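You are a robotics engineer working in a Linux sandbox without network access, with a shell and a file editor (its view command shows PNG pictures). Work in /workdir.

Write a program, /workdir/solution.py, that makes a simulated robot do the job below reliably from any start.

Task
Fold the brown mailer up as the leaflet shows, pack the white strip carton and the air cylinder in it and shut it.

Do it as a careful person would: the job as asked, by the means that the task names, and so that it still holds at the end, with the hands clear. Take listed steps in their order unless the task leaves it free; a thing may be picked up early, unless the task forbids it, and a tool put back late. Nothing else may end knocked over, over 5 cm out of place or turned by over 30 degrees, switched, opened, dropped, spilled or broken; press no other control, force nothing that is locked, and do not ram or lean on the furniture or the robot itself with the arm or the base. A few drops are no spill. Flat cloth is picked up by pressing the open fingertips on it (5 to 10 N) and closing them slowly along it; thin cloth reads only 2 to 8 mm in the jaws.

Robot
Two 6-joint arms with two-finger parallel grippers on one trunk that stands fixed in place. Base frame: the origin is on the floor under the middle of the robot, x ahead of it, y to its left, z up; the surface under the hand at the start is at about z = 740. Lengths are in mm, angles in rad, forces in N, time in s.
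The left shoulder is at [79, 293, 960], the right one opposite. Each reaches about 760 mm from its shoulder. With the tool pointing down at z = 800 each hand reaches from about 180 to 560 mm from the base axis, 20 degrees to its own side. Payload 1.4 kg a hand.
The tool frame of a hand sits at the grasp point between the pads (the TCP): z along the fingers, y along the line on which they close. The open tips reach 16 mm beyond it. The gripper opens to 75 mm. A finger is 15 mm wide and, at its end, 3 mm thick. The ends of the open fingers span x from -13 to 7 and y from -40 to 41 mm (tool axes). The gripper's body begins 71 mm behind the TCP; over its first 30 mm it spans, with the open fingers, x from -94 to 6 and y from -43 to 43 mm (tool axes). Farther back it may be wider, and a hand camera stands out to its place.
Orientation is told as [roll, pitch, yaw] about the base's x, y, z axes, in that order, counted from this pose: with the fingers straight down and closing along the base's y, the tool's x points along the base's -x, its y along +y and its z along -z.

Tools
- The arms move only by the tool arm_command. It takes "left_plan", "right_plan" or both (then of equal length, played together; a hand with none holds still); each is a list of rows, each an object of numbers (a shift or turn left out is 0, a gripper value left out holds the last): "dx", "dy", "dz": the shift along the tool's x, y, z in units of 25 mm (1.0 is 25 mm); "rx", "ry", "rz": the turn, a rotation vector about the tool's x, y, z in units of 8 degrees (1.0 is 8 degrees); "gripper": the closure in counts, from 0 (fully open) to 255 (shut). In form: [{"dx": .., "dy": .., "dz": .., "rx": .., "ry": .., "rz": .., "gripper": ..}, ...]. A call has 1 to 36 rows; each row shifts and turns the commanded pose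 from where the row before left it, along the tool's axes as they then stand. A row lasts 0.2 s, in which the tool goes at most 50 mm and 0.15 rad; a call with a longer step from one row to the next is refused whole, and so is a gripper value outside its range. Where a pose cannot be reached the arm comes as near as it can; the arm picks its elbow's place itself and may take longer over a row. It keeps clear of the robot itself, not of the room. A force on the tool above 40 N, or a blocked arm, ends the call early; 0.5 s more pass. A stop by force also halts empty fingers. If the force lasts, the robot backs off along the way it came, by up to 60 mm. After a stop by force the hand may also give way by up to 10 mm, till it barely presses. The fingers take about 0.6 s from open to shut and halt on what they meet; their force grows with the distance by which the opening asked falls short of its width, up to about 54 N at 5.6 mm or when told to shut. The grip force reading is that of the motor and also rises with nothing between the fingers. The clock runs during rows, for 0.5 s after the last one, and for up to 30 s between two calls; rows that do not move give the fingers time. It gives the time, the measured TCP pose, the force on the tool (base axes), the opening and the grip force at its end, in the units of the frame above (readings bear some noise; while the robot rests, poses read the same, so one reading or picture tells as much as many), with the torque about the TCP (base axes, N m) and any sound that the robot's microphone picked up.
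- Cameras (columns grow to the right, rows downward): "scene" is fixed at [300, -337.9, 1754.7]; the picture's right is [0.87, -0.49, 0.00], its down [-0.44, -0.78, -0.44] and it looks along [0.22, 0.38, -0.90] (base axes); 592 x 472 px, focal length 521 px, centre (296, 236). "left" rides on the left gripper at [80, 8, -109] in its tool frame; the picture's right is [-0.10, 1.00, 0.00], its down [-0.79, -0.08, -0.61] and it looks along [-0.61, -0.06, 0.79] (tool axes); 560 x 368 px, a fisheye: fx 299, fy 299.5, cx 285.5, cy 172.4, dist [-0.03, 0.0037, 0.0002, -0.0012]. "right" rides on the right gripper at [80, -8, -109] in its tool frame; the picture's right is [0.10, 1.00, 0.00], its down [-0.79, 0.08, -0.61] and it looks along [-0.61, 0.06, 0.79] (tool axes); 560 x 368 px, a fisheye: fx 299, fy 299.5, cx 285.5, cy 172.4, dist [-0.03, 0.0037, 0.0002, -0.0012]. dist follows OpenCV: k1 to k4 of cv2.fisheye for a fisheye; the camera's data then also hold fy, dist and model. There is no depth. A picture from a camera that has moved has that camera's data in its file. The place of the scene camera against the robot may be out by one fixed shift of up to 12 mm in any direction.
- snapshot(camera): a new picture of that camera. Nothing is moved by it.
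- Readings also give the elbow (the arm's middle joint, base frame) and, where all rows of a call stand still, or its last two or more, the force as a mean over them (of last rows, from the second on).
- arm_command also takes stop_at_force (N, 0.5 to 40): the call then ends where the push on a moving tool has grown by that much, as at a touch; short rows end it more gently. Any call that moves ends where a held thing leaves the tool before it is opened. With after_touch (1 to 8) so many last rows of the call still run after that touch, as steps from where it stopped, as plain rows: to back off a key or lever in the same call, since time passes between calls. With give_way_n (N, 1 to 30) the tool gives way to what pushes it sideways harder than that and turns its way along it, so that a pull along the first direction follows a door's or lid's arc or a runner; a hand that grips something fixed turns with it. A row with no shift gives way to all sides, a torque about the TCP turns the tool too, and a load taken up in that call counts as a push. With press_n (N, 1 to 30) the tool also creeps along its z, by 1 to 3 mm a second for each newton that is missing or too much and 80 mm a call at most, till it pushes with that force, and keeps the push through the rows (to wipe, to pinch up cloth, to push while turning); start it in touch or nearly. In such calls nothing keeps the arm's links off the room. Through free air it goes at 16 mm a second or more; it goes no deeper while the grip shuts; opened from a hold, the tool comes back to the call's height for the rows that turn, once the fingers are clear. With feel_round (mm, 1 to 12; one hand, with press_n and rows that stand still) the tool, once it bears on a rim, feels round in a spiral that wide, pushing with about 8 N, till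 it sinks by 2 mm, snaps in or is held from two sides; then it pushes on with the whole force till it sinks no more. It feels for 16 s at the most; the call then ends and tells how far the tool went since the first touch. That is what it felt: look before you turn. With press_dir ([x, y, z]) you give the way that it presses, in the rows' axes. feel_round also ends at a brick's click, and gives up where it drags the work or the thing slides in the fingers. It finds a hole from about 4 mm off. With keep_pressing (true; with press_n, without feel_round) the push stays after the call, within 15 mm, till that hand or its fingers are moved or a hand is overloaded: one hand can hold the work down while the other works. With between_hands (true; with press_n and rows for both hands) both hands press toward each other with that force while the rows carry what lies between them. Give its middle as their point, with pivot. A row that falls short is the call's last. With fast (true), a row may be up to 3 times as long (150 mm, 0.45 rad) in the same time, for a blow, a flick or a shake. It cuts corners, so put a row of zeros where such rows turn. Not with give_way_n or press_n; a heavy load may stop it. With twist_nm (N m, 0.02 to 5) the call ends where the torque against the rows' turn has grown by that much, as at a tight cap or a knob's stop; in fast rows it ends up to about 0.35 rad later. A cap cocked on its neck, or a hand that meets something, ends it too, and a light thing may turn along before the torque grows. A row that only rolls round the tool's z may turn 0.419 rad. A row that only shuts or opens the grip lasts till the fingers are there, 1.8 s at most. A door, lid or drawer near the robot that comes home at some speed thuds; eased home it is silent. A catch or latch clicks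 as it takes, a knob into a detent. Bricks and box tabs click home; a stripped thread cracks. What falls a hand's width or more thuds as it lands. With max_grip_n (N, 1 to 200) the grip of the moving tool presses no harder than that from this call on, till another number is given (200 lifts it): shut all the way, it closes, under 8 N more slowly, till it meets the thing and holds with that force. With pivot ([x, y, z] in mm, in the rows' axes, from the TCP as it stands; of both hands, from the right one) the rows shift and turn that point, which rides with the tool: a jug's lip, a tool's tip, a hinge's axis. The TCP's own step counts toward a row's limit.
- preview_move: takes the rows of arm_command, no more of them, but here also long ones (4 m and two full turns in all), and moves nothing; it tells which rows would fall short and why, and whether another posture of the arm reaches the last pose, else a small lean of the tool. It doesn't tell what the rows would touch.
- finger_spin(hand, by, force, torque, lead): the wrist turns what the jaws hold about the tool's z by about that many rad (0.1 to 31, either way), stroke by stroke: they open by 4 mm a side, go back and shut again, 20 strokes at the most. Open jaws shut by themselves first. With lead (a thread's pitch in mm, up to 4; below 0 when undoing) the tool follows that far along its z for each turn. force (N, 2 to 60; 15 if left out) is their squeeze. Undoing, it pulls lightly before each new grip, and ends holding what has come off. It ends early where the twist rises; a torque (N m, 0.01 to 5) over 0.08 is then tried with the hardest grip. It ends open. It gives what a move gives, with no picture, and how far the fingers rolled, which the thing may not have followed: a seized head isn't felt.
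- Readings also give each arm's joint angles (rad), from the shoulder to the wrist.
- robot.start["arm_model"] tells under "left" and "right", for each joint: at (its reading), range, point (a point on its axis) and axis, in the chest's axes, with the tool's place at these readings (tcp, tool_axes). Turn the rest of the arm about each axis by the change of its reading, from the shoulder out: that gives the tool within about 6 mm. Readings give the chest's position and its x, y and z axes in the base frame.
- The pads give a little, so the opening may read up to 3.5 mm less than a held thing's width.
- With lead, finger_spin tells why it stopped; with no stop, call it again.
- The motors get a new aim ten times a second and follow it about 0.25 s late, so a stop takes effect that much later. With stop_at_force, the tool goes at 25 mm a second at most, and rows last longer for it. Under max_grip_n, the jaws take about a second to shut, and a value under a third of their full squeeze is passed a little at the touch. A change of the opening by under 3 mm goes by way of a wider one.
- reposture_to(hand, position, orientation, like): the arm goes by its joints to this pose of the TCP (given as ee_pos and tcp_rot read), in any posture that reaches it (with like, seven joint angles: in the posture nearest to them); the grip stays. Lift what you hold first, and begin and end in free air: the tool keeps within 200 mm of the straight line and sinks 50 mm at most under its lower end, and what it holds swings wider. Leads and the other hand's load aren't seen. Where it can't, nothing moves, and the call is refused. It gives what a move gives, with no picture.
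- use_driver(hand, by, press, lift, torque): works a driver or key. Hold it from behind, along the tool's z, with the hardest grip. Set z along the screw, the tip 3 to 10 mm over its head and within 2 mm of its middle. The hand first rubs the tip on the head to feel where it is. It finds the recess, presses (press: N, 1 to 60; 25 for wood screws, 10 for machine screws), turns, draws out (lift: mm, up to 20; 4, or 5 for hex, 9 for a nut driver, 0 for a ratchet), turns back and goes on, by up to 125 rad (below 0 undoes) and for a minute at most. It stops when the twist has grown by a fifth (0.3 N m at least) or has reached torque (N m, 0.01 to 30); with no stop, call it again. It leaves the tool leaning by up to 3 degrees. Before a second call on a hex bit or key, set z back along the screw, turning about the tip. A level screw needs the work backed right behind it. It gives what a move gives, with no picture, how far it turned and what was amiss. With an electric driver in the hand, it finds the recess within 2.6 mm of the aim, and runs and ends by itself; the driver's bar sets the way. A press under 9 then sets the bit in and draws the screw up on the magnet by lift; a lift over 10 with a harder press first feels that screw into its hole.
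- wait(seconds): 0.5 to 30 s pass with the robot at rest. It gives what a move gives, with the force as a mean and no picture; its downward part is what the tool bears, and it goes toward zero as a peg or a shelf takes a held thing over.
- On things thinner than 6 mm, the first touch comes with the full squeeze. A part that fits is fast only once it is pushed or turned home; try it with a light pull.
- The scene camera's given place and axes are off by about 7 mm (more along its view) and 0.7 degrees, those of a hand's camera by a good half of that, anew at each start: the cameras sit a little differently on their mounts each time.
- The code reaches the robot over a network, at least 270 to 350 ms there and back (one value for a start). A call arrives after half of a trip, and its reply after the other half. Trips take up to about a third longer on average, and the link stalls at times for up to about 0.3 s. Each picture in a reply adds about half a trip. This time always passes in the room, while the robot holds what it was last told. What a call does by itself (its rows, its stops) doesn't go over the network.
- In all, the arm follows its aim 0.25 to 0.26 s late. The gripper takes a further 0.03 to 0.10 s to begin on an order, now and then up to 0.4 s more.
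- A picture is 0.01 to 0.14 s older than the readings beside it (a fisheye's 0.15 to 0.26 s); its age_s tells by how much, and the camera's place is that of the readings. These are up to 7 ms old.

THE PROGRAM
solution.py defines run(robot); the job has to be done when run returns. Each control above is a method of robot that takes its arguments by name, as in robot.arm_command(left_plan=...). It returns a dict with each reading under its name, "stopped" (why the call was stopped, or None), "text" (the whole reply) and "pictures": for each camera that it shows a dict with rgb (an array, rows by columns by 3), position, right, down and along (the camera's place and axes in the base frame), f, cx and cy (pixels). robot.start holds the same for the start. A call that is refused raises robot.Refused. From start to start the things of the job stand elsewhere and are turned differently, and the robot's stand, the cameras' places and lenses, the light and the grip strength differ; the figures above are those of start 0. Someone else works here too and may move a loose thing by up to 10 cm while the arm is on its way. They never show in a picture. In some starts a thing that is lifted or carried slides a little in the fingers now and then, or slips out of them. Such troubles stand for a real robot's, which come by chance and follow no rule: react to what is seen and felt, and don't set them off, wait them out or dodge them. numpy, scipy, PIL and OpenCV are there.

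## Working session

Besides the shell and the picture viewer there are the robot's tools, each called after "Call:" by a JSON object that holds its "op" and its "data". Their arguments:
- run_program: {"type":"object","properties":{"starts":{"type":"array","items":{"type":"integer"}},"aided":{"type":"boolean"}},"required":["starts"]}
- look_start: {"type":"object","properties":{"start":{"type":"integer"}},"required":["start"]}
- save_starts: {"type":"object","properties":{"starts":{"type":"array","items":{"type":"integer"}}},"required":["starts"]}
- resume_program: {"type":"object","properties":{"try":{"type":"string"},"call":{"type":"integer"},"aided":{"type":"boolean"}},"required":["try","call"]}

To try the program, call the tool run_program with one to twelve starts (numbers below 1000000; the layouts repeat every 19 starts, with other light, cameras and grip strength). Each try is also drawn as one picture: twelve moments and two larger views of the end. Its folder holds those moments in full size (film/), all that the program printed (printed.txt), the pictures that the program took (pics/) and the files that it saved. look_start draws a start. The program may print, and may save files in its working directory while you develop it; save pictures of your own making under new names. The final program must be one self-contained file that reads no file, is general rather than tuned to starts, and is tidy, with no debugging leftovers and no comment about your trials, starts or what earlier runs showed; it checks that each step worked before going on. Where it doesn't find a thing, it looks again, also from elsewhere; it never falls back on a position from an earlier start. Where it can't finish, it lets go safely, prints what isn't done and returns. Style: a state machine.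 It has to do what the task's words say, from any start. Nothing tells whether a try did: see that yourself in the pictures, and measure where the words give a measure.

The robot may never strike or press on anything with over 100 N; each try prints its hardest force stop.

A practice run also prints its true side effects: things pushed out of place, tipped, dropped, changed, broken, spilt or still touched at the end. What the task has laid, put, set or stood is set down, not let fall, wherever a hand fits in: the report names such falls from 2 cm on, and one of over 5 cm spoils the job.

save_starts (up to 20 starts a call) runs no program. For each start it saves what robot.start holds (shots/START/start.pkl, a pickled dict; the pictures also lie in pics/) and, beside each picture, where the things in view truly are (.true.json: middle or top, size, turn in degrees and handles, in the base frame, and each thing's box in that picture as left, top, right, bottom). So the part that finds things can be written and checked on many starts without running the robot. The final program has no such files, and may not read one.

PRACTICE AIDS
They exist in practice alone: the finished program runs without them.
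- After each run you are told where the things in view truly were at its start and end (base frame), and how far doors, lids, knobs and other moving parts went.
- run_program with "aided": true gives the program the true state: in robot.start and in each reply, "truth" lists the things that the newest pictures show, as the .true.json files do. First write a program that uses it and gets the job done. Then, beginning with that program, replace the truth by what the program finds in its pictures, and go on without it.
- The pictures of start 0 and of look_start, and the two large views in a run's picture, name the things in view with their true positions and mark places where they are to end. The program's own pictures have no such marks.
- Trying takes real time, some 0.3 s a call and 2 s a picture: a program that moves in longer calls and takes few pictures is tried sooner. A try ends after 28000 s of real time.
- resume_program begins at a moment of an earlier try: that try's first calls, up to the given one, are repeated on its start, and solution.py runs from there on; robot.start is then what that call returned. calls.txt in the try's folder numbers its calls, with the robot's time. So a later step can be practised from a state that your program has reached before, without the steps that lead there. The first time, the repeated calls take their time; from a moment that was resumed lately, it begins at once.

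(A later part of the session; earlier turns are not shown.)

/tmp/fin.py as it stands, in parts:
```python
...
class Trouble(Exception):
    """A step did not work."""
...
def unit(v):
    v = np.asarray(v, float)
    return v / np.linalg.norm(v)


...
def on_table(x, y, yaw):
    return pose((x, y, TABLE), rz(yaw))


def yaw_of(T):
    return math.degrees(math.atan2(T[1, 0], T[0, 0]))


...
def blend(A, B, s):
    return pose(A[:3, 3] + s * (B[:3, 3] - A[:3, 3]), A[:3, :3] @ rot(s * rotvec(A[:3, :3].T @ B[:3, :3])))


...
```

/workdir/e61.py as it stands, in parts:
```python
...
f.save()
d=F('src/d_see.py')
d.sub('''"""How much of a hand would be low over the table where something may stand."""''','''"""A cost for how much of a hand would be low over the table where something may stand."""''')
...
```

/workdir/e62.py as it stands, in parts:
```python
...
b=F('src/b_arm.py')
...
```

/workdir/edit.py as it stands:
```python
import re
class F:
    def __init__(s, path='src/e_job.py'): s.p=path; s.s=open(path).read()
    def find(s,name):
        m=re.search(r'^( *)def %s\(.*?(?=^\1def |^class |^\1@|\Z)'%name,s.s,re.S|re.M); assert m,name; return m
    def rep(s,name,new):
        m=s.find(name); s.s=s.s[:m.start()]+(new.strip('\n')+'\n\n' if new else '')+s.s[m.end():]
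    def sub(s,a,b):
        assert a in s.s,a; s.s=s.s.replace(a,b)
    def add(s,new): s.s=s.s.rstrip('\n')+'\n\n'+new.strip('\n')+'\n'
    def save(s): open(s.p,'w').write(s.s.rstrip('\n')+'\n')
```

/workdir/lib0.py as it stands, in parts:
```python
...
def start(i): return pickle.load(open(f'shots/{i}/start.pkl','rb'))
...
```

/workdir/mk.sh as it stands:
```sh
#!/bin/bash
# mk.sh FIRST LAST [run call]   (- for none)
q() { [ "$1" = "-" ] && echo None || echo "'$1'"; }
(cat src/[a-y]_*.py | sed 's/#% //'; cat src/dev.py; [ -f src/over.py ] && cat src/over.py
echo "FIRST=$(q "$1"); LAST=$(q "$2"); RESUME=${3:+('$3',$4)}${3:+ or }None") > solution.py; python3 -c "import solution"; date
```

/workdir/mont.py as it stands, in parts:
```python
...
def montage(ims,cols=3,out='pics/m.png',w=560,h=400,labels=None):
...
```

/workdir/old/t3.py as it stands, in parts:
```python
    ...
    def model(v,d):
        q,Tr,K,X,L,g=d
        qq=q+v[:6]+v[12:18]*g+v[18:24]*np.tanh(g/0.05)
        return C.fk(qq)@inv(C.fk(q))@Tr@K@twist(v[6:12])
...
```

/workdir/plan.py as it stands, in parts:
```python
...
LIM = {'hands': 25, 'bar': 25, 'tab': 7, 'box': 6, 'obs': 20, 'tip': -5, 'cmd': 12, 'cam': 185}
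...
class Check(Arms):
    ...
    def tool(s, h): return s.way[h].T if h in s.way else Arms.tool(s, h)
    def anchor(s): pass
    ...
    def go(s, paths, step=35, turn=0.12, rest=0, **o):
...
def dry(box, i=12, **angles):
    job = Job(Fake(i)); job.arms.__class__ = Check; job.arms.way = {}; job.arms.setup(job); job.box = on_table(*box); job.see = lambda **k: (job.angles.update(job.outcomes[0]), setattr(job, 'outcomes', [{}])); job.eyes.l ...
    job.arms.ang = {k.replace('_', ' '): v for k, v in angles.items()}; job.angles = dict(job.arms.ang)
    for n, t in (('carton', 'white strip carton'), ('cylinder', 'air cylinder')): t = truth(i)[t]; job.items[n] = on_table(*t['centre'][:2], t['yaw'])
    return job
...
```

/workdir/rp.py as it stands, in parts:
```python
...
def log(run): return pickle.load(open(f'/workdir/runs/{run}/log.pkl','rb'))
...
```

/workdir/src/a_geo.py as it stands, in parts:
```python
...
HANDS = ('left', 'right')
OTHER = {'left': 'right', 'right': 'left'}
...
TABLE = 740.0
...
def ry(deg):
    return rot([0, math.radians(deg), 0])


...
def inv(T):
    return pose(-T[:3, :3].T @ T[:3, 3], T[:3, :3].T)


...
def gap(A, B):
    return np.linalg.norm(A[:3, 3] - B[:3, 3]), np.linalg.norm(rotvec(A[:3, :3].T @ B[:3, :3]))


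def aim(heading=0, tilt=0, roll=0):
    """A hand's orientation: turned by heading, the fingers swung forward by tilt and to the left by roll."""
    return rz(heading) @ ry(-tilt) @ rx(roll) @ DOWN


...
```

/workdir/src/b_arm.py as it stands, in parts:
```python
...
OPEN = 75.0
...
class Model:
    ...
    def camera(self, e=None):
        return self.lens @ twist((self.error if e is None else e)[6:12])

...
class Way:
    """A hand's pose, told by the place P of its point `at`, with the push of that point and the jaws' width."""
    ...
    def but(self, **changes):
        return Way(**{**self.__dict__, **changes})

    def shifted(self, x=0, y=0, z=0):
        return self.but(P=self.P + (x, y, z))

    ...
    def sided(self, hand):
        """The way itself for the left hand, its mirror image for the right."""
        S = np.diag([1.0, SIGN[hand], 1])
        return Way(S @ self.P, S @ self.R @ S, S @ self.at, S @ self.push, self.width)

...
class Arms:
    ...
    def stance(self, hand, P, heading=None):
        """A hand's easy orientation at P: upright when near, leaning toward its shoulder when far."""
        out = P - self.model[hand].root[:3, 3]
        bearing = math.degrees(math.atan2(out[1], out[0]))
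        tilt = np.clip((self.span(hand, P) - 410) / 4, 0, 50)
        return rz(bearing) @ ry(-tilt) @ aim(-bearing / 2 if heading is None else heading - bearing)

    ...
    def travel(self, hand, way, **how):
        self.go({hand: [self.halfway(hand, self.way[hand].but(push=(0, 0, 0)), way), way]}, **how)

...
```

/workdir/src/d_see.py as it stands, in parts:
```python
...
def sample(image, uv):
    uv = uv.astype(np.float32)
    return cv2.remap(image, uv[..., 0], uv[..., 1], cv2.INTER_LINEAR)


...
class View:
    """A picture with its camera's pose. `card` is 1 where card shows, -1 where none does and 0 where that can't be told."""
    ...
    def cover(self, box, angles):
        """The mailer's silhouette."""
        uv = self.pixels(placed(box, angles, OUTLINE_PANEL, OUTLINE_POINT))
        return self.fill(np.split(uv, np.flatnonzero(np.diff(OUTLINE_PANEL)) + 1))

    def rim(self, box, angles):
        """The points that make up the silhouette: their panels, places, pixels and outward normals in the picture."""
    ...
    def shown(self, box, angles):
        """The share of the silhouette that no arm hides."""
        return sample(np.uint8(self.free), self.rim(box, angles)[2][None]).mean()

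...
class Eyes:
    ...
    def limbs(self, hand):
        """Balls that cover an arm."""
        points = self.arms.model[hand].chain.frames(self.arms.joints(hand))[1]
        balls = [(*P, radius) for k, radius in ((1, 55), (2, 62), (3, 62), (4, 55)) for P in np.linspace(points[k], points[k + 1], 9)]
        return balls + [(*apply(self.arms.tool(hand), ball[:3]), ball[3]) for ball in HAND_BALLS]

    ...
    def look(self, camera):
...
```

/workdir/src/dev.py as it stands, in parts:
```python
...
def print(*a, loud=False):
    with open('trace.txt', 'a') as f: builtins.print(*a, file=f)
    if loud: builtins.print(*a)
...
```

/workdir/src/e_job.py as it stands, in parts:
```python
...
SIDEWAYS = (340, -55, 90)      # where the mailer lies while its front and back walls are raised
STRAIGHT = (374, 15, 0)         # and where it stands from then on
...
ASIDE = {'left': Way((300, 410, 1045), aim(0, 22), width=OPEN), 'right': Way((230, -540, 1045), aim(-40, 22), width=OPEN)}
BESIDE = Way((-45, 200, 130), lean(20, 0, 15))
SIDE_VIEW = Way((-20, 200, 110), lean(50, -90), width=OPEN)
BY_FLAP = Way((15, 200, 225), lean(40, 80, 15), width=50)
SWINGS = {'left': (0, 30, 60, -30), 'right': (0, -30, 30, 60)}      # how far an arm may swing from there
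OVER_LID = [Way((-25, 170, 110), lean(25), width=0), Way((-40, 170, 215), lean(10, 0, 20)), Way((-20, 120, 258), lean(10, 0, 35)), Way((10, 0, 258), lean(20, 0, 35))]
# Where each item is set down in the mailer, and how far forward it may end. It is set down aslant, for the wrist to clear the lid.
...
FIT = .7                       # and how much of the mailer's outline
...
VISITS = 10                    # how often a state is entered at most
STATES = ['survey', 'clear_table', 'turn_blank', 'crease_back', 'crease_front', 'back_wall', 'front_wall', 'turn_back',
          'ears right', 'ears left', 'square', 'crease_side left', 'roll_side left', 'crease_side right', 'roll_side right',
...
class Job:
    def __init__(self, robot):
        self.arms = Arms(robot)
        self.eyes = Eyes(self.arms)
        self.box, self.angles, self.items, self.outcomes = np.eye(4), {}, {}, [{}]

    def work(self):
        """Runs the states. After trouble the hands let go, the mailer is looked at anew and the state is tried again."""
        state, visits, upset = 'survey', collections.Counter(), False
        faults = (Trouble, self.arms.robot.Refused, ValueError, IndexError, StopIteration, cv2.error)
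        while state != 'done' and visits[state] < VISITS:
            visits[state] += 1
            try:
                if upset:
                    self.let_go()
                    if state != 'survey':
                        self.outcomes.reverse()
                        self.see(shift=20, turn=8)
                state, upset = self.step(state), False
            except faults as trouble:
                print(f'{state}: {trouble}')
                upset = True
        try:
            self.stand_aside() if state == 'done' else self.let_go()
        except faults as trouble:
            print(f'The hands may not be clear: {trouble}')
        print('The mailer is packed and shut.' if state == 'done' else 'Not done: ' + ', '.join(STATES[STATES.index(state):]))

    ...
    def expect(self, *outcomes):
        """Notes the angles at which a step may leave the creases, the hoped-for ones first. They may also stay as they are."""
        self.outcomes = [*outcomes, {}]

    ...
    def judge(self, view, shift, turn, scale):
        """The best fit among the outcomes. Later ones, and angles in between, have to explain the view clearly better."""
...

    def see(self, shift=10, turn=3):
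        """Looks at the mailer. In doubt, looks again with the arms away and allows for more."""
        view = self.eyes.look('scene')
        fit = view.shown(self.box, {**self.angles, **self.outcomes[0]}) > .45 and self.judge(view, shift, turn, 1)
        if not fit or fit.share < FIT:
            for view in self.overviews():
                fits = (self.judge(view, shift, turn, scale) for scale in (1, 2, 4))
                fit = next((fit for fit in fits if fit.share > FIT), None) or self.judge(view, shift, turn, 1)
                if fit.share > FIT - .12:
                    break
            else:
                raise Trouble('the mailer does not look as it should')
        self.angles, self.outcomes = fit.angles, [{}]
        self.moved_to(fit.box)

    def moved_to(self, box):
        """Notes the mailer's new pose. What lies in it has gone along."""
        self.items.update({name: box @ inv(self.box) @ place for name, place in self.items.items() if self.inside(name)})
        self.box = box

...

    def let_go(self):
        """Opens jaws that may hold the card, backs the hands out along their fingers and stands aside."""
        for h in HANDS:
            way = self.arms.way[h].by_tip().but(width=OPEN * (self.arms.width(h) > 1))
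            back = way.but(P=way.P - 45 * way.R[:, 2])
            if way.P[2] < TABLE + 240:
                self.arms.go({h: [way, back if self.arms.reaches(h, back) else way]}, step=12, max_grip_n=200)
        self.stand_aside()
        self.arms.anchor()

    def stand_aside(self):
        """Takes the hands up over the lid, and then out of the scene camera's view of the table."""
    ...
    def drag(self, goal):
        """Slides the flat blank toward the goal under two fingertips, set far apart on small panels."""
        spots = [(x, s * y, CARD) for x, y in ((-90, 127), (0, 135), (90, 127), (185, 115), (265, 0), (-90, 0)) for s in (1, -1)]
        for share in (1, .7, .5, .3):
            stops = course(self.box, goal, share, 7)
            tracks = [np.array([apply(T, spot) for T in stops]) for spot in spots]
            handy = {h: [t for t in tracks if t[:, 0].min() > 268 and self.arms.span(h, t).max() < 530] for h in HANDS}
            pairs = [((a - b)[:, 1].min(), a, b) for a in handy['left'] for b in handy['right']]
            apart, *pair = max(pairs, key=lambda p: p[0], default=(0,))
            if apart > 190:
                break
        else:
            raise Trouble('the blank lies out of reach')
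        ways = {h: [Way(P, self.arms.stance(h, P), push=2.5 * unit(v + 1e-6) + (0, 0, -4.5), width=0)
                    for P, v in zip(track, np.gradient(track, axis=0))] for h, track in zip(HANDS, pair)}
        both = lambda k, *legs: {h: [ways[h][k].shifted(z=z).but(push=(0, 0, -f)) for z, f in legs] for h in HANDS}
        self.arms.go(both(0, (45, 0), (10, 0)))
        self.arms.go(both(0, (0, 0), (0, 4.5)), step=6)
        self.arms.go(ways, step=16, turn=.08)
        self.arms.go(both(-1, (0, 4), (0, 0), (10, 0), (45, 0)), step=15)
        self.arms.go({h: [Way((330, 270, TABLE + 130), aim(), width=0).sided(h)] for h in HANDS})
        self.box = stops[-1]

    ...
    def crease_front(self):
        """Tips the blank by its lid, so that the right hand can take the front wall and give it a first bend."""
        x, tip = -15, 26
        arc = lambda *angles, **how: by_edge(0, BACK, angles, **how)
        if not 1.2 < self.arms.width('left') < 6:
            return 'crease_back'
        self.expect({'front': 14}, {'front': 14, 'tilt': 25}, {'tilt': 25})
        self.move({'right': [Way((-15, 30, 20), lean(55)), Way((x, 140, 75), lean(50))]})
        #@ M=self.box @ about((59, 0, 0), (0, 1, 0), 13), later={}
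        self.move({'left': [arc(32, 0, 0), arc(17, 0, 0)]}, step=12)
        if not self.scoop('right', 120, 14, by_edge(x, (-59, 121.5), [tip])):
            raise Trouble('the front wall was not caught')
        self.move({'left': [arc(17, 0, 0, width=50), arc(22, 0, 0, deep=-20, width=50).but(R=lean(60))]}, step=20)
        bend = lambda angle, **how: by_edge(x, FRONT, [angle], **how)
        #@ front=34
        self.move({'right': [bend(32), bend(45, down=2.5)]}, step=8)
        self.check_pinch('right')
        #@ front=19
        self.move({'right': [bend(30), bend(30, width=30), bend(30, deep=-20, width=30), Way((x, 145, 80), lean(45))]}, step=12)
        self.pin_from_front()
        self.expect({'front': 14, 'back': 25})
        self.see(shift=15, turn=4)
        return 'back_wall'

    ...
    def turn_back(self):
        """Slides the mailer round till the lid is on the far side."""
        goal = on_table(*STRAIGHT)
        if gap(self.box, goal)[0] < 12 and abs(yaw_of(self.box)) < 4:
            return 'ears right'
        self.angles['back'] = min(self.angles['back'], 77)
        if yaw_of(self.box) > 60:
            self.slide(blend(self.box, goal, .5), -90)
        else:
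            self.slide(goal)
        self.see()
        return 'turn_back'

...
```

View /workdir/runs/062_start105/film.png

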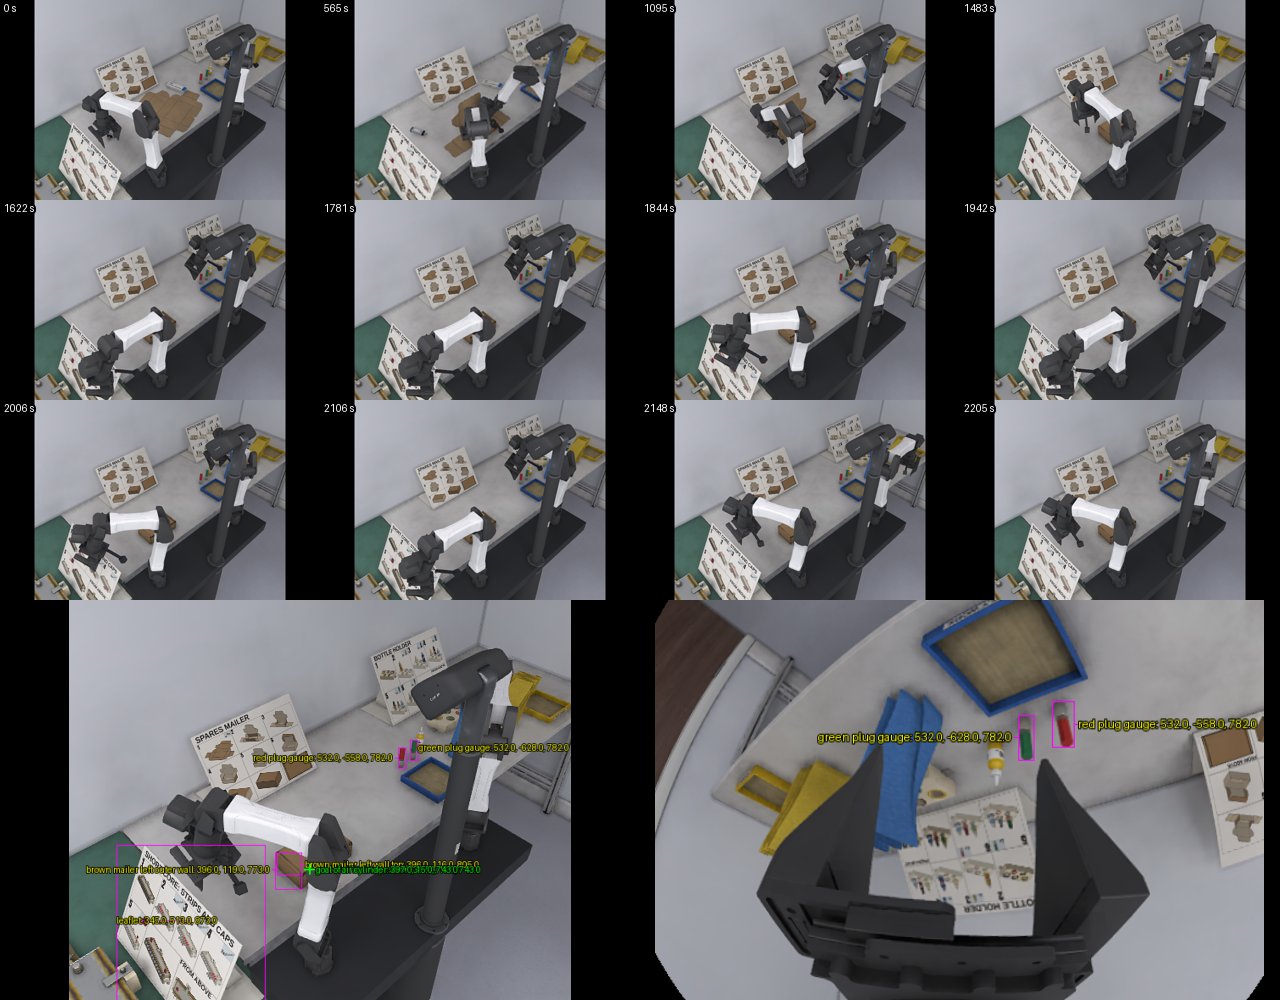

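```bash
cd /workdir; cat rp.py; cat > cams.py <<'E'
import glob,re,pickle,numpy as np
from rp import *
for d in sorted(glob.glob('runs/06[012]_*')):
    r=d[5:]
    try: L=log(r)
    except Exception as e: print(r,e); continue
    p=L[0][1]['pictures']['scene']; t=open(d+'/trace.txt').read()
    sh=[float(x) for x in re.findall(r'see (\d\.\d+)',t)]
    print(r, np.round(p['position']), round(p['f']), 'overviews', len(re.findall(r'overviews:\d+ #',t)), 'sees',len(re.findall(r'see:2 #',t)), 'gauge',re.findall(r'gauge (.*)',t))
E
python3 cams.py
```

```text
"""replay helpers: a Job as it stood at a logged call"""
from plan import *
import solution as SOL, functools
@functools.lru_cache(3)
def log(run): return pickle.load(open(f'/workdir/runs/{run}/log.pkl','rb'))
def at(run, n, check=False):
    L=log(run); tag,r,info=L[n]
    class R(Fake):
        def __init__(s): s.start=L[0][1]; s.r=dict(r); s.r['stopped']=None; s.r['text']=''
        def snapshot(s,camera): return s.r
    job=Job(R()); a=job.arms; a.reading=job.arms.robot.r
    for h in HANDS: a.model[h].error=info['err'][h].copy(); a.sync(h)
    job.eyes.scene=info['scene']; job.box=info['box'].copy(); job.angles=dict(info['angles'])
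    if check:
        a.__class__=Check; err={h:a.model[h].error for h in HANDS}; a.setup(job); a.ang=dict(job.angles)
        for h in HANDS: a.model[h].error=err[h]; a.w[h]=r[h+'_width']
    return job
def clutter(run):
    L=log(run); k=next(k for k,l in enumerate(L) if l[0].startswith('snap') and 'scene' in l[1]['pictures']); c=next(l[2] for l in L[1:] if l[2]['G'] is not None)
    j=at(run,k); j.eyes.scene=c['scene']; v=j.eyes.look('scene')
    return cv2.dilate(((v.card > 0) > cv2.dilate(v.cover(c['box'], {}), np.ones((9, 9)))).astype(np.uint8), np.ones((5, 5))) > 0
060_start76 [ 212.  -56. 1824.] 461 overviews 0 sees 22 gauge ['[-6.5 -4.2] yaw -0.3']
060_start77 [ 215.  111. 1825.] 475 overviews 0 sees 21 gauge ['[-7.8  2.9] yaw 0.5']
060_start78 [ 221. -138. 1714.] 439 overviews 0 sees 20 gauge ['[-7.8 -1.6] yaw 0.2']
060_start80 [  35. -120. 1770.] 543 overviews 0 sees 32 gauge ['[ 0.5 -8. ] yaw -0.4']
060_start82 [ 183.   54. 1834.] 437 overviews 0 sees 29 gauge ['[-7.  2.] yaw 0.5']
060_start83 [  34. -548. 1618.] 628 overviews 0 sees 21 gauge ['[-12.   -7.3] yaw 0.3']
060_start85 [ 192. -128. 1838.] 487 overviews 0 sees 20 gauge ['[-3.9 -6. ] yaw 0.1']
060_start87 [ 218.    8. 1855.] 437 overviews 0 sees 20 gauge ['[-6.9  0.6] yaw -0.1']
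060_start88 [ 120. -257. 1709.] 517 overviews 0 sees 20 gauge ['[6.3 2.7] yaw -0.5']
060_start90 [ 109. -210. 1769.] 580 overviews 0 sees 31 gauge ['[-5.7  3.8] yaw 0.1']
060_start92 [ 156.   94. 1797.] 474 overviews 0 sees 24 gauge ['[ 2.8 -0.8] yaw -0.1']
060_start93 [ 137. -189. 1754.] 531 overviews 0 sees 30 gauge ['[-2.6  0.4] yaw -0.4']
061_start100 [ 132.  243. 2059.] 648 overviews 0 sees 21 gauge ['[-5.   1.1] yaw -0.6']
061_start101 [ 112.  -41. 1764.] 588 overviews 0 sees 19 gauge ['[-6.1  0.5] yaw 0.8']
061_start103 [ 152.   48. 2182.] 648 overviews 0 sees 25 gauge ['[-13.1  -2.4] yaw 0.1']
061_start105 [-488.  800. 2037.] 648 overviews 0 sees 9 gauge ['[-0.2 -3.3] yaw -0.3']
061_start106 [ 197. -239. 1736.] 445 overviews 0 sees 21 gauge ['[-9.1 -2.1] yaw -0.2']
061_start108 [ 177.  -38. 1780.] 460 overviews 0 sees 20 gauge ['[1.5 8.2] yaw 0.1']
061_start110 [ 127.  -10. 1798.] 428 overviews 0 sees 19 gauge ['[-7. -7.] yaw 0.4']
061_start111 [ 131.  114. 1824.] 448 overviews 0 sees 20 gauge ['[-3.2 -0.8] yaw 0.0']
061_start112 [ 173.    9. 1819.] 551 overviews 0 sees 19 gauge ['[ 1.7 -1.7] yaw -1.0']
061_start113 [ 249. -114. 1776.] 476 overviews 0 sees 23 gauge ['[-5.2  4.7] yaw -0.6']
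061_start98 [ 147. -168. 1798.] 459 overviews 0 sees 21 gauge ['[-6.8  6.8] yaw 0.2']
061_start99 [ 156.  -50. 1829.] 481 overviews 0 sees 20 gauge ['[-2.4  1.2] yaw -0.7']
062_start105 [-488.  800. 2037.] 648 overviews 52 sees 29 gauge ['[-0.1 -2.6] yaw -0.3']
062_start114 [  59. -158. 2158.] 648 overviews 3 sees 21 gauge ['[-4.1 -3.2] yaw -0.6']
062_start115 [ 151. -127. 1828.] 437 overviews 3 sees 20 gauge ['[-6.4 -1.4] yaw -0.1']
062_start116 [  77.  -78. 1688.] 509 overviews 3 sees 20 gauge ['[-10.2  -1. ] yaw 0.6']
062_start117 [ 163. -145. 1805.] 455 overviews 3 sees 21 gauge ['[-8.8  0.6] yaw 0.0']
062_start119 [ 292. -130. 1827.] 554 overviews 3 sees 21 gauge ['[1.5 5.5] yaw -0.4']
062_start121 [ 194.   -6. 1835.] 471 overviews 3 sees 21 gauge ['[-8.   3.9] yaw 0.7']
062_start123 [ 292.  -69. 1836.] 488 overviews 8 sees 20 gauge ['[-6.6 -1.9] yaw 0.4']
062_start124 [ 306.  264. 1732.] 483 overviews 3 sees 20 gauge ['[ 3.5 -0.2] yaw -0.2']
062_start125 [ 200. -207. 1741.] 460 overviews 3 sees 21 gauge ['[3.8 1.8] yaw -0.4']
062_start126 [ 184. -199. 1740.] 560 overviews 3 sees 20 gauge ['[5.4 1.6] yaw -0.1']
062_start128 [ 158.  -86. 1798.] 494 overviews 3 sees 10 gauge ['[-5.6  6.6] yaw -0.0']
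```

View /workdir/runs/062_start128/film.png

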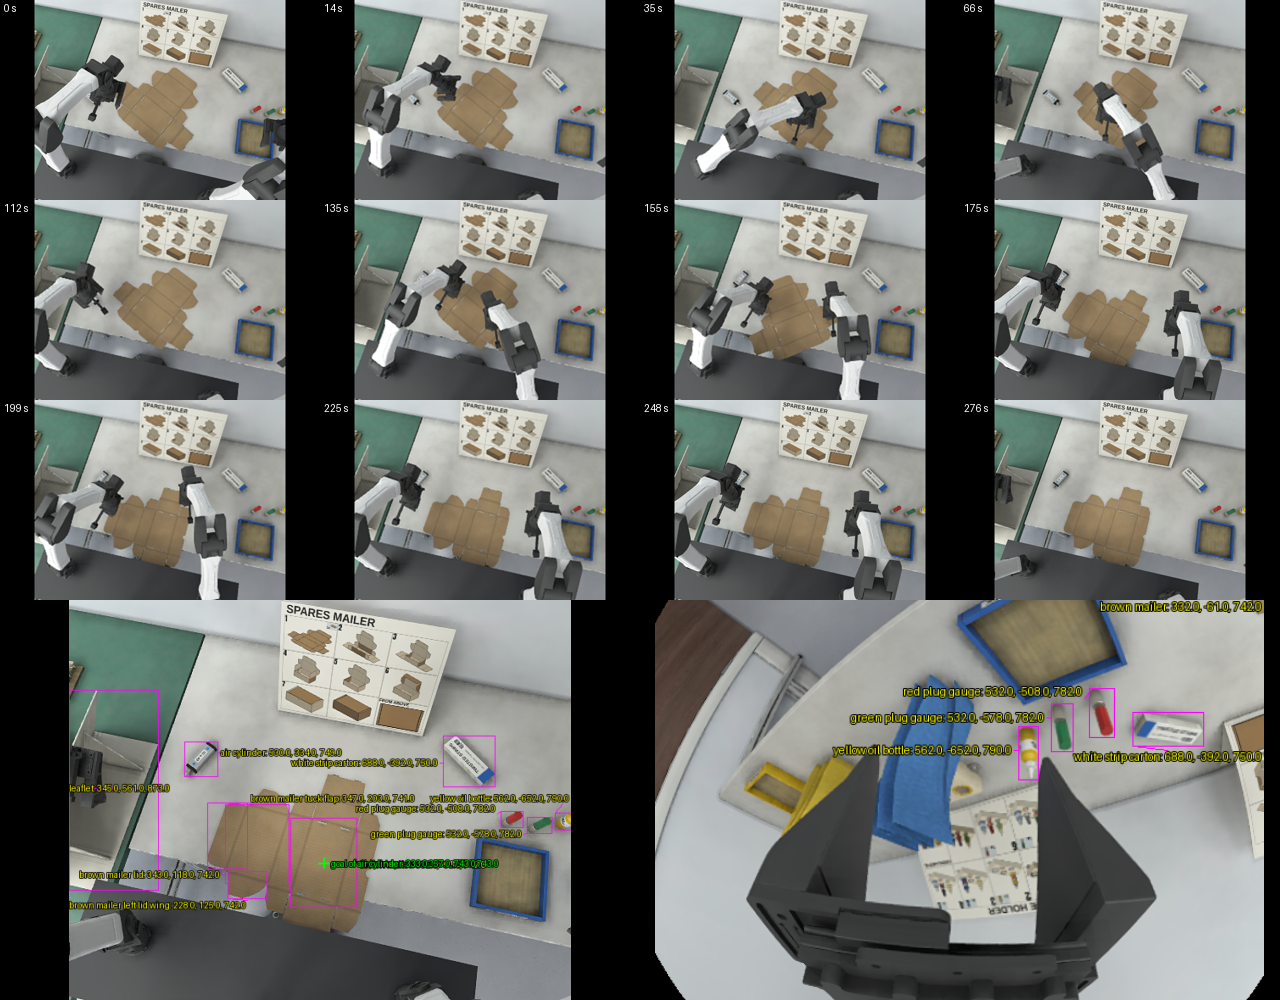

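```bash
cd /workdir; cat > dr.py <<'E'
import glob,re,numpy as np
rows=[]
P=r'([lr])\(([^)]*)\)d\(([^)]*)\)F\(([^)]*)\)'
for d in sorted(glob.glob('runs/06[012]_*')):
    t=open(d+'/trace.txt').read().split('\n'); n=0
    for i,l in enumerate(t):
        if ' drag:17 ' in l:
            n+=1
            a={m[0]:[np.array(eval(x)) for x in m[1:]] for m in re.findall(P,l)}; b={m[0]:[np.array(eval(x)) for x in m[1:]] for m in re.findall(P,t[i+1])}
            for h in 'lr':
                v=(b[h][0]-a[h][0])[:2].astype(float); L=np.linalg.norm(v)
                rows.append((h,a[h][1][2],a[h][2][2],b[h][1][2],b[h][2][2],b[h][1][:2]@v/max(L,1),L))
            if 'passed its limit' in t[i+1]: print(d,l[:110],'\n',t[i+1][:150])
    print(d[5:],n,end='; ')
for h in 'lr':
    R=np.array([r[1:] for r in rows if r[0]==h])
    print(h)
    for z in range(-4,6):
        k=R[:,0]==z
        if k.any(): print(z,k.sum(),R[k].mean(0).round(1))
E
python3 dr.py
```

```text
060_start76 3; 060_start77 4; 060_start78 3; 060_start80 5; 060_start82 2; 060_start83 4; 060_start85 3; 060_start87 3; 060_start88 3; 060_start90 4; 060_start92 3; 060_start93 3; 061_start100 4; 061_start101 2; 061_start103 8; 061_start105 0; 061_start106 4; 061_start108 3; 061_start110 2; 061_start111 3; 061_start112 2; 061_start113 4; 061_start98 4; 061_start99 3; 062_start105 3; 062_start114 4; 062_start115 3; 062_start116 3; 062_start117 4; runs/062_start119 71 drag:17 l(185,115,3)d(-6,-1,1)F(1,-0,3)w0 r(-90,-127,3)d(0,-5,-0)F(1,-1,5)w0 
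 72 drag:18 l(-2,221,3)d(55,-13,-2)F(-1,3,1)w0 r(-13,-145,3)d(-17,-10,0)F(2,-1,0)w0 M(371,-42,56.5 t0 z1) stopped: stopped in row 15 (left hand): the f
062_start119 4; 062_start121 4; 062_start123 3; runs/062_start124 65 drag:17 l(185,115,3)d(1,4,1)F(2,-4,4)w0 r(-90,-127,3)d(3,1,-1)F(2,-1,5)w0 M(397,-154,39.0) 
 66 drag:18 l(77,301,3)d(38,-33,-3)F(2,-2,-1)w0 r(28,-62,3)d(-38,-27,-0)F(-2,1,2)w0 M(377,-97,62.1 t0 z1) stopped: stopped in row 16 (left hand): the f
062_start124 3; 062_start125 4; 062_start126 3; 062_start128 10; l
-2 6 [ -2.    4.3  -0.7   4.    6.9 139.1]
-1 29 [-1.   4.3 -0.1  3.2  5.8 91.8]
0 51 [  0.    4.6  -0.2   3.2   4.2 114.6]
1 31 [  1.    4.9  -0.2   3.5  -2.3 186.8]
2 10 [ 2.000e+00  4.600e+00 -2.000e-01  3.300e+00  2.300e+00  2.082e+02]
r
-3 1 [-3.   4.  -1.   4.  -0.4 30.9]
-2 2 [-2.   3.  -1.5  2.5  4.  51.8]
-1 43 [-1.   4.2 -0.3  3.4  1.2 88.5]
0 67 [ 0.   3.8 -0.   2.9  4.8 97.7]
1 9 [ 1.000e+00  1.700e+00 -1.000e-01  1.900e+00  1.080e+01  1.143e+02]
2 4 [ 2.   1.   1.   0.5 15.7 22.8]
3 1 [ 3.   0.   1.  -1.  14.7 22. ]
```

```bash
cd /workdir; cat > dr2.py <<'E'
from rp import *
import sys
for run,n in (('062_start124',66),('062_start119',72)):
    L=log(run)
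    for k in (n-1,n):
        r=L[k][1]; print(run,k,{a:np.round(r[a],2).tolist() for a in ('left_ee_pos','left_tcp_rot','left_joint angles','left_force','left_moment','left_elbow','right_ee_pos','right_tcp_rot','right_elbow')}, r['time_s'])
    print(L[n][1]['stopped'])
    print([ (t['name'],t['centre']) for t in L[n][1]['truth'] if not t['name'].startswith('brown mailer ')])
E
python3 dr2.py; grep -l "passed its limit" runs/05[5-9]*/trace.txt runs/06*/trace.txt | while read f; do echo $f; grep -B1 "passed its limit" $f | head -2 | cut -c1-150; done
```

```text
062_start124 65 {'left_ee_pos': [459.5, 53.0, 762.2], 'left_tcp_rot': [-0.14, -0.3, -0.19], 'left_joint angles': [0.51, 0.85, 0.0, 1.52, 0.45, 1.53, 0.3], 'left_force': [3.8, -2.0, 3.8], 'left_moment': [0.02, 0.09, -0.03], 'left_elbow': [250.2, 194.7, 1133.9], 'right_ee_pos': [409.4, -306.8, 758.1], 'right_tcp_rot': [-0.0, 0.02, -0.03], 'right_elbow': [260.4, -302.7, 1150.3]} 179.6
062_start124 66 {'left_ee_pos': [313.3, 120.1, 757.2], 'left_tcp_rot': [-0.02, 0.03, -0.23], 'left_joint angles': [0.56, 0.64, 0.0, 1.95, 0.58, 1.55, 0.32], 'left_force': [2.9, -0.4, -0.7], 'left_moment': [0.06, -0.03, -0.03], 'left_elbow': [208.4, 207.9, 1171.3], 'right_ee_pos': [445.4, -229.3, 759.0], 'right_tcp_rot': [-0.01, 0.03, 0.09], 'right_elbow': [282.5, -259.6, 1126.5]} 183.6
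stopped in row 16 (left hand): the force on the tool passed its limit at 40 N (the readings are from after the stop); the commanded pose is now the measured one
[('brown mailer', [377.0, -97.0, 742.0]), ('white strip carton', [659.0, -420.0, 750.0]), ('air cylinder', [566.0, 314.0, 749.0])]
062_start119 71 {'left_ee_pos': [479.4, 147.3, 762.1], 'left_tcp_rot': [-0.08, -0.22, -0.11], 'left_joint angles': [0.32, 0.84, 0.0, 1.5, 0.56, 1.54, 0.2], 'left_force': [0.7, 0.0, 2.9], 'left_moment': [0.05, -0.05, -0.02], 'left_elbow': [267.7, 232.8, 1133.2], 'right_ee_pos': [381.3, -199.2, 758.6], 'right_tcp_rot': [0.02, 0.04, 0.14], 'right_elbow': [246.6, -248.2, 1158.2]} 201.1
062_start119 72 {'left_ee_pos': [323.8, 157.8, 756.2], 'left_tcp_rot': [-0.04, 0.0, -0.18], 'left_joint angles': [0.44, 0.59, 0.0, 2.04, 0.51, 1.53, 0.26], 'left_force': [-2.1, 1.7, 1.2], 'left_moment': [0.02, -0.03, 0.0], 'left_elbow': [211.2, 231.1, 1181.9], 'right_ee_pos': [444.1, -188.8, 759.3], 'right_tcp_rot': [0.03, -0.0, 0.13], 'right_elbow': [277.7, -245.3, 1124.9]} 205.1
stopped in row 15 (left hand): the force on the tool passed its limit at 40 N (the readings are from after the stop); the commanded pose is now the measured one
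[('brown mailer', [371.0, -42.0, 742.0]), ('white strip carton', [553.0, -348.0, 750.0]), ('air cylinder', [513.0, 334.0, 749.0])]
runs/055_start0/trace.txt
102 pin_from_:3 r(-20,15,3)d(-5,0,-7)F(-0,-0,16)w0 M(336,-4,88.8 t20 z20)
103 back_wall:4 l(121,10,30)d(98,-16,-7)F(0,0,1)w0 M(340,-15,88.2 t22 z23) B=22 flap=1 F=22 lid=6 Ro=1 stopped: stopped in row 7 (right hand): the for
runs/055_start14/trace.txt
108 pin_from_:3 r(-20,15,3)d(-5,2,-9)F(-1,-2,14)w0 M(340,-15,88.6 t19 z20)
109 back_wall:4 l(121,10,30)d(86,-26,-15)F(-1,-1,-0)w0 M(346,-31,87.5 t17 z18) B=19 flap=5 F=23 lid=2 Ro=1 stopped: stopped in row 7 (left hand): the 
runs/055_start2/trace.txt
150 front_ear:5 r(-24,-119,30)d(-15,-45,-20)F(-5,-17,7)w0 M(358,-17,67.3) B=98 flap=6 F=22 lid=71
151 front_ear:7 r(-31,-71,29)d(-7,-95,-26)F(-3,-1,2)w0 M(357,-17,69.2 t0 z1) B=95 F=26 Lw=5 lid=39 stopped: stopped in row 8 (right hand): the force o
runs/055_start9/trace.txt
86 scoop:3 r(-130,15,4)d(-3,-1,0)F(-1,-1,-1)w56
87 scoop:4 r(-105,15,4)d(-19,-2,-1)F(2,1,1)w56 stopped: stopped in row 4 (right hand): the force on the tool passed its limit at 40 N (the readings ar
runs/056_start15/trace.txt
291 scoop:3 r(-6,-245,4)d(2,-3,2)F(1,-0,1)w56 M(377,6,-2.5) Ro=3
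292 scoop:4 r(-6,-220,4)d(2,-8,-1)F(-1,-0,1)w56 M(377,5,-2.3) stopped: stopped in row 4 (right hand): the force on the tool passed its limit at 40 N (
runs/056_start3/trace.txt
80 drag:17 l(265,0,3)d(-0,-0,1)F(-1,3,3)w0 r(-90,-127,3)d(0,1,-0)F(-3,0,3)w0 M(343,30,30.8 t0 z1)
81 drag:18 l(45,161,3)d(23,-8,1)F(-1,2,1)w0 r(32,-215,3)d(-31,5,-1)F(1,-1,-1)w0 M(324,-26,70.8 t0 z1) RFe=1 stopped: stopped in row 22 (left hand): th
runs/056_start4/trace.txt
326 latch:4 r(-6,-100,32)d(7,19,33)F(-9,-1,20)w10 RBe=145 Rt=8
327 latch:5 r(-36,-100,69)d(-6,17,59)F(-0,-1,1)w11 M(389,10,4.8) RBe=103 RFe=103 Ri=111 Ro=56 stopped: stopped in row 5 (right hand): the force on the
runs/057_start25/trace.txt
59 drag:17 l(265,0,3)d(-2,-0,1)F(3,-3,4)w0 r(-90,-127,3)d(0,0,-0)F(0,-0,6)w0
60 drag:18 l(43,44,3)d(14,-2,1)F(0,-1,-0)w0 r(10,-331,3)d(-36,31,-1)F(-1,-1,1)w0 M(319,5,71.2 t0 z1) stopped: stopped in row 22 (left hand): the force
runs/058_start40/trace.txt
347 pick:19 l(171,309,7)d(-1,-1,-4)F(4,-0,0)w32
348 transfer:9 l(171,309,42)d(-16,0,-38)F(-7,0,-0)w32 stopped: stopped in row 2 (left hand): the force on the tool passed its limit at 40 N (the readi
runs/058_start45/trace.txt
78 drag:17 l(185,115,3)d(-2,1,-1)F(-4,2,4)w0 r(0,-135,3)d(-0,-1,0)F(0,0,6)w0 M(331,8,15.0)
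79 drag:18 l(60,172,3)d(11,3,-3)F(2,-0,1)w0 r(94,-137,3)d(-7,-1,0)F(2,1,1)w0 M(337,-7,40.3 t0 z1) stopped: stopped in row 13 (left hand): the force on
runs/058_start46/trace.txt
218 latch:6 l(-38,100,70)d(12,-7,16)F(-2,2,6)w13g29 M(410,-7,0.0 t0 z1) B=80 F=80 Li=124 Lt=47
219 latch:9 l(-38,100,66)d(9,-4,9)F(-0,-0,0)w11g14 M(410,-4,0.8 t1 z2) B=81 F=81 Lt=52 stopped: stopped in row 5 (left hand): the force on the tool pa
runs/059_start62/trace.txt
71 drag:17 l(185,115,3)d(-3,-1,0)F(3,-1,4)w0 r(-90,-127,3)d(2,0,-0)F(-2,0,4)w0 M(397,-34,21.3)
72 drag:18 l(34,208,3)d(19,-7,-2)F(-2,1,0)w0 r(-23,-154,3)d(3,-1,0)F(3,1,0)w0 M(382,-37,45.5 t0 z1) stopped: stopped in row 13 (left hand): the force 
runs/059_start67/trace.txt
65 drag:17 l(185,115,3)d(-4,2,1)F(0,1,4)w0 r(-90,-127,3)d(3,1,-0)F(1,-0,4)w0
66 drag:18 l(79,298,3)d(13,-12,-3)F(0,2,0)w0 r(30,-66,3)d(-9,-12,1)F(3,-2,-0)w0 M(370,-89,66.9 t0 z1) stopped: stopped in row 18 (left hand): the forc
runs/062_start119/trace.txt
71 drag:17 l(185,115,3)d(-6,-1,1)F(1,-0,3)w0 r(-90,-127,3)d(0,-5,-0)F(1,-1,5)w0
72 drag:18 l(-2,221,3)d(55,-13,-2)F(-1,3,1)w0 r(-13,-145,3)d(-17,-10,0)F(2,-1,0)w0 M(371,-42,56.5 t0 z1) stopped: stopped in row 15 (left hand): the f
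runs/062_start124/trace.txt
65 drag:17 l(185,115,3)d(1,4,1)F(2,-4,4)w0 r(-90,-127,3)d(3,1,-1)F(2,-1,5)w0 M(397,-154,39.0)
66 drag:18 l(77,301,3)d(38,-33,-3)F(2,-2,-1)w0 r(28,-62,3)d(-38,-27,-0)F(-2,1,2)w0 M(377,-97,62.1 t0 z1) stopped: stopped in row 16 (left hand): the f
```

```bash
cd /workdir; python3 - <<'E'
from edit import F
f=F('src/e_job.py')
f.sub("BESIDE = Way(","CLOSE_UP = Way((335, 270, TABLE + 265), ry(-12) @ aim(-80), width=OPEN)\nBESIDE = Way(")
f.sub("SWINGS = {'left': (0, 30, 60, -30), 'right': (0, -30, 30, 60)}      # how far an arm may swing from there\n","")
f.sub("CLOSE_UP = Way(","SWINGS = {'left': (0, 30, 60, -30), 'right': (0, -30, 30, 60)}      # how far an arm may swing from there\nCLOSE_UP = Way(")
f.sub("        self.box, self.angles, self.items, self.outcomes = np.eye(4), {}, {}, [{}]\n","        self.box, self.angles, self.items, self.outcomes = np.eye(4), {}, {}, [{}]\n        self.visits = collections.Counter()\n")
f.sub("state, visits, upset = 'survey', collections.Counter(), False","state, upset = 'survey', False")
f.sub("visits[state] < VISITS:\n            visits[state] += 1","self.visits[state] < VISITS:\n            self.visits[state] += 1")
f.rep('see','''
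    def see(self, shift=10, turn=3):
        """Looks at the mailer. In doubt, looks again from elsewhere and allows for more."""
        plain = lambda view: view.shown(self.box, {**self.angles, **self.outcomes[0]}) > .45
        view = self.eyes.look('scene')
        fit = plain(view) and self.judge(view, shift, turn, 1)
        if not fit or fit.share < FIT:
            for view in filter(plain, self.other_views()):
                fits = (self.judge(view, shift, turn, scale) for scale in (1, 2, 4))
                fit = next((fit for fit in fits if fit.share > FIT), None) or self.judge(view, shift, turn, 1)
                if fit.share > FIT - .12:
                    break
            else:
                raise Trouble('the mailer does not look as it should')
        self.angles, self.outcomes = fit.angles, [{}]
        self.moved_to(fit.box)
''')
f.sub("    def let_go(self):",'''    def other_views(self):
        """Pictures of the mailer with the arms away, then from each hand, then with the arms elsewhere."""
        overviews = self.overviews()
        yield next(overviews)
        for h in HANDS:
            self.arms.travel(h, CLOSE_UP.sided(h), rest=1)
            view = self.eyes.look(h)
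            self.arms.travel(h, ASIDE[h])
            yield view
        yield from overviews

    def let_go(self):''')
f.sub('''        ways = {h: [Way(P, self.arms.stance(h, P), push=2.5 * unit(v + 1e-6) + (0, 0, -4.5), width=0)
                    for P, v in zip(track, np.gradient(track, axis=0))] for h, track in zip(HANDS, pair)}
        both = lambda k, *legs: {h: [ways[h][k].shifted(z=z).but(push=(0, 0, -f)) for z, f in legs] for h in HANDS}
        self.arms.go(both(0, (45, 0), (10, 0)))
        self.arms.go(both(0, (0, 0), (0, 4.5)), step=6)
        self.arms.go(ways, step=16, turn=.08)
        self.arms.go(both(-1, (0, 4), (0, 0), (10, 0), (45, 0)), step=15)
''','''        ways = {h: [Way(P, self.arms.stance(h, P), push=2.5 * unit(v + 1e-6), width=0)
                    for P, v in zip(track, np.gradient(track, axis=0))] for h, track in zip(HANDS, pair)}
        down = {h: np.array([0, 0, -4.5]) for h in HANDS}
        both = lambda k, *legs: {h: [ways[h][k].shifted(z=z).but(push=s * down[h]) for z, s in legs] for h in HANDS}
        self.arms.go(both(0, (45, 0), (10, 0)))
        self.arms.go(both(0, (0, 0), (0, 1)), step=6)
        for h in HANDS:
            while self.arms.reading[h + '_force'][2] < 2.5 and down[h][2] > -8:
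                down[h][2] -= 2
                self.arms.go(both(0, (0, 1)))
        self.arms.go({h: [way.but(push=way.push + down[h]) for way in ways[h]] for h in HANDS}, step=16, turn=.08)
        self.arms.go(both(-1, (0, .9), (0, 0), (10, 0), (45, 0)), step=15)
''')
f.rep('turn_blank','''
    def lies_at(self, goal, tries):
        """Whether the mailer lies at the goal. After many tries, less is asked."""
        slack = 1 + max(0, tries - 5) / 4
        return gap(self.box, goal)[0] < 12 * slack and abs(yaw_of(inv(goal) @ self.box)) < 4.5 * slack

    def turn_blank(self):
        """Turns the flat blank sideways, so that one hand can work on the lid's side and the other on the front."""
        goal = on_table(*SIDEWAYS)
        if self.lies_at(goal, self.visits['turn_blank']):
            self.arms.anchor()
            return 'crease_back'
        stages = max(1, math.ceil(abs(yaw_of(goal) - yaw_of(self.box)) / 62))
        self.drag(blend(self.box, blend(self.box, goal, 1 / stages), 1.15))
        self.see(shift=20, turn=8)
        return 'turn_blank'
''')
f.sub("if gap(self.box, goal)[0] < 12 and abs(yaw_of(self.box)) < 4:","if self.lies_at(goal, self.visits['turn_back']):")
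f.sub("self.expect({'front': 14, 'back': 25})","self.expect({'front': 14, 'back': 25}, {'front': 14, 'back': 25, 'tilt': 22})")
f.save()
f=F('src/d_see.py')
f.sub("        return sample(np.uint8(self.free), self.rim(box, angles)[2][None]).mean()","        uv = self.rim(box, angles)[2]\n        return len(uv) and sample(np.uint8(self.free), uv[None]).mean()")
f.save()
E
./mk.sh - -; cat > p3.py <<'E'
from plan import *
import plan; plan.LIM['box']=45; plan.LIM['tip']=45; plan.LIM['cam']=100
ims=[]
for st,ang in ((SIDEWAYS,dict(back=45,front=14,lid=6)),(SIDEWAYS,dict(back=81,front=84,lid=6)),(STRAIGHT,dict(back=86,front=84,lid=6,left_outer=20,left_inner=61)),(STRAIGHT,dict(back=86,front=84,lid=6,left_outer=90,left_top=90,left_inner=90,right_outer=90,right_top=90,right_inner=90,left_wing=83)),(STRAIGHT,dict(back=86,front=84,lid=94,flap=85,left_outer=90,left_top=90,left_inner=90,right_outer=90,right_top=90,right_inner=90,left_wing=89,right_wing=89))):
    j=dry(st,**ang); j.arms.quiet=True; j.stand_aside(); j.arms.quiet=False
    for h in HANDS:
        j.arms.travel(h,CLOSE_UP.sided(h)); pic=j.arms.robot.start['pictures'][h]
        v=View(pic,j.arms.tool(h)@j.arms.model[h].camera(),[b for b in j.eyes.limbs(OTHER[h])])
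        im=pic['rgb'].copy(); im[v.cover(j.box,j.angles)>0]//=2; im[~v.free]=(0,0,255); im[v.cover(j.box,j.angles)>0]+=np.uint8([120,60,0]); ims.append(im)
        j.arms.travel(h,ASIDE[h])
import mont; mont.montage(ims,4,w=280,h=184)
E
python3 p3.py | tail -20
```

```text
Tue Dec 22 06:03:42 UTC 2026
 4  11.7 <module>:6   l-box=40(body/back) l-tip=40(tip+/back) r-box=40(body/back) r-tip=40(tip+/back)
 5  15.0 <module>:9   l-box=40(body/back) l-tip=40(tip+/back) r-box=40(body/back) r-tip=40(tip+/back)
 6  19.5 <module>:6   l-box=40(body/back) l-tip=40(tip+/back) r-box=40(body/back) r-tip=40(tip+/back)
 7  24.0 <module>:9   l-box=40(body/back) l-tip=40(tip+/back) r-box=40(body/back) r-tip=40(tip+/back)
 4  11.7 <module>:6   l-box=40(body/back) l-tip=40(tip+/back) r-box=40(body/back) r-tip=40(tip+/back)
 5  15.0 <module>:9   l-box=40(body/back) l-tip=40(tip+/back) r-box=40(body/back) r-tip=40(tip+/back)
 6  19.5 <module>:6   l-box=40(body/back) l-tip=40(tip+/back) r-box=40(body/back) r-tip=40(tip+/back)
 7  24.0 <module>:9   l-box=40(body/back) l-tip=40(tip+/back) r-box=40(body/back) r-tip=40(tip+/back)
 4  11.7 <module>:6   l-box=40(body/back) l-tip=40(tip+/back) r-box=40(body/back) r-tip=40(tip+/back)
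 5  15.0 <module>:9   l-box=40(body/back) l-tip=40(tip+/back) r-box=40(body/back) r-tip=40(tip+/back)
 6  19.5 <module>:6   l-box=40(body/back) l-tip=40(tip+/back) r-box=40(body/back) r-tip=40(tip+/back)
 7  24.0 <module>:9   l-box=40(body/back) l-tip=40(tip+/back) r-box=40(body/back) r-tip=40(tip+/back)
 4  11.7 <module>:6   l-box=40(body/back) l-tip=40(tip+/back) r-box=40(body/back) r-tip=40(tip+/back)
 5  15.0 <module>:9   l-box=40(body/back) l-tip=40(tip+/back) r-box=40(body/back) r-tip=40(tip+/back)
 6  19.5 <module>:6   l-box=40(body/back) l-tip=40(tip+/back) r-box=40(body/back) r-tip=40(tip+/back)
 7  24.0 <module>:9   l-box=40(body/back) l-tip=40(tip+/back) r-box=40(body/back) r-tip=40(tip+/back)
 4  11.7 <module>:6   l-box=40(body/back) l-tip=40(tip+/back) r-box=40(body/back) r-tip=40(tip+/back)
 5  15.0 <module>:9   l-box=40(body/back) l-tip=40(tip+/back) r-box=40(body/back) r-tip=40(tip+/back)
 6  19.5 <module>:6   l-box=40(body/back) l-tip=40(tip+/back) r-box=40(body/back) r-tip=40(tip+/back)
 7  24.0 <module>:9   l-box=40(body/back) l-tip=40(tip+/back) r-box=40(body/back) r-tip=40(tip+/back)
```

View /workdir/pics/m.png

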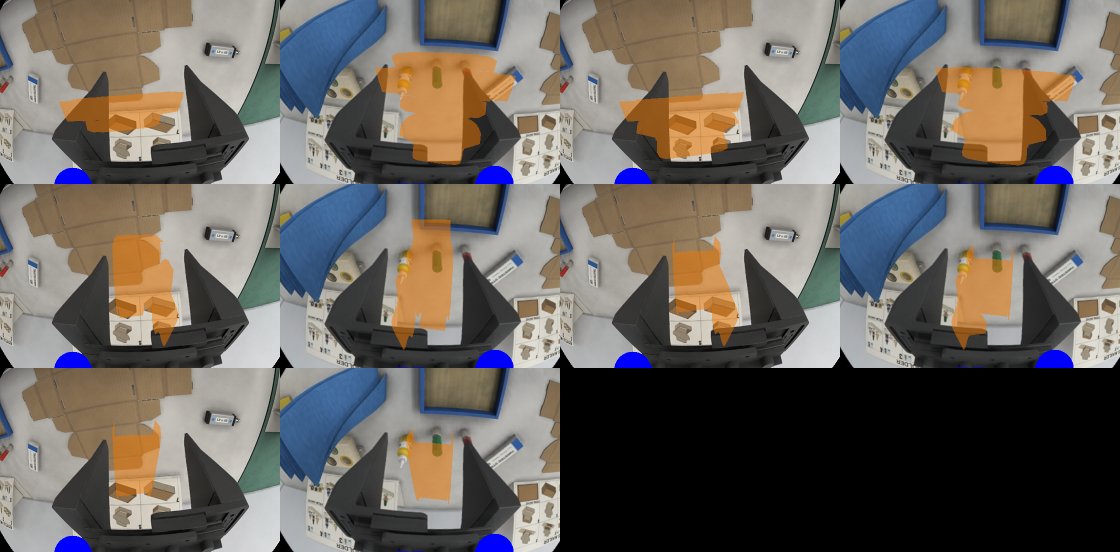

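```bash
cd /workdir; sed -i 's/^CLOSE_UP = .*/CLOSE_UP = Way((345, 230, TABLE + 265), ry(-10) @ aim(-85, 30), width=OPEN)/' src/e_job.py; ./mk.sh - -; sed -i "s/=45; plan.LIM\['tip'\]=45/=39; plan.LIM['tip']=39/" p3.py; python3 p3.py | tail -20
```

```text
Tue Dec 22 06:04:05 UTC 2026
```

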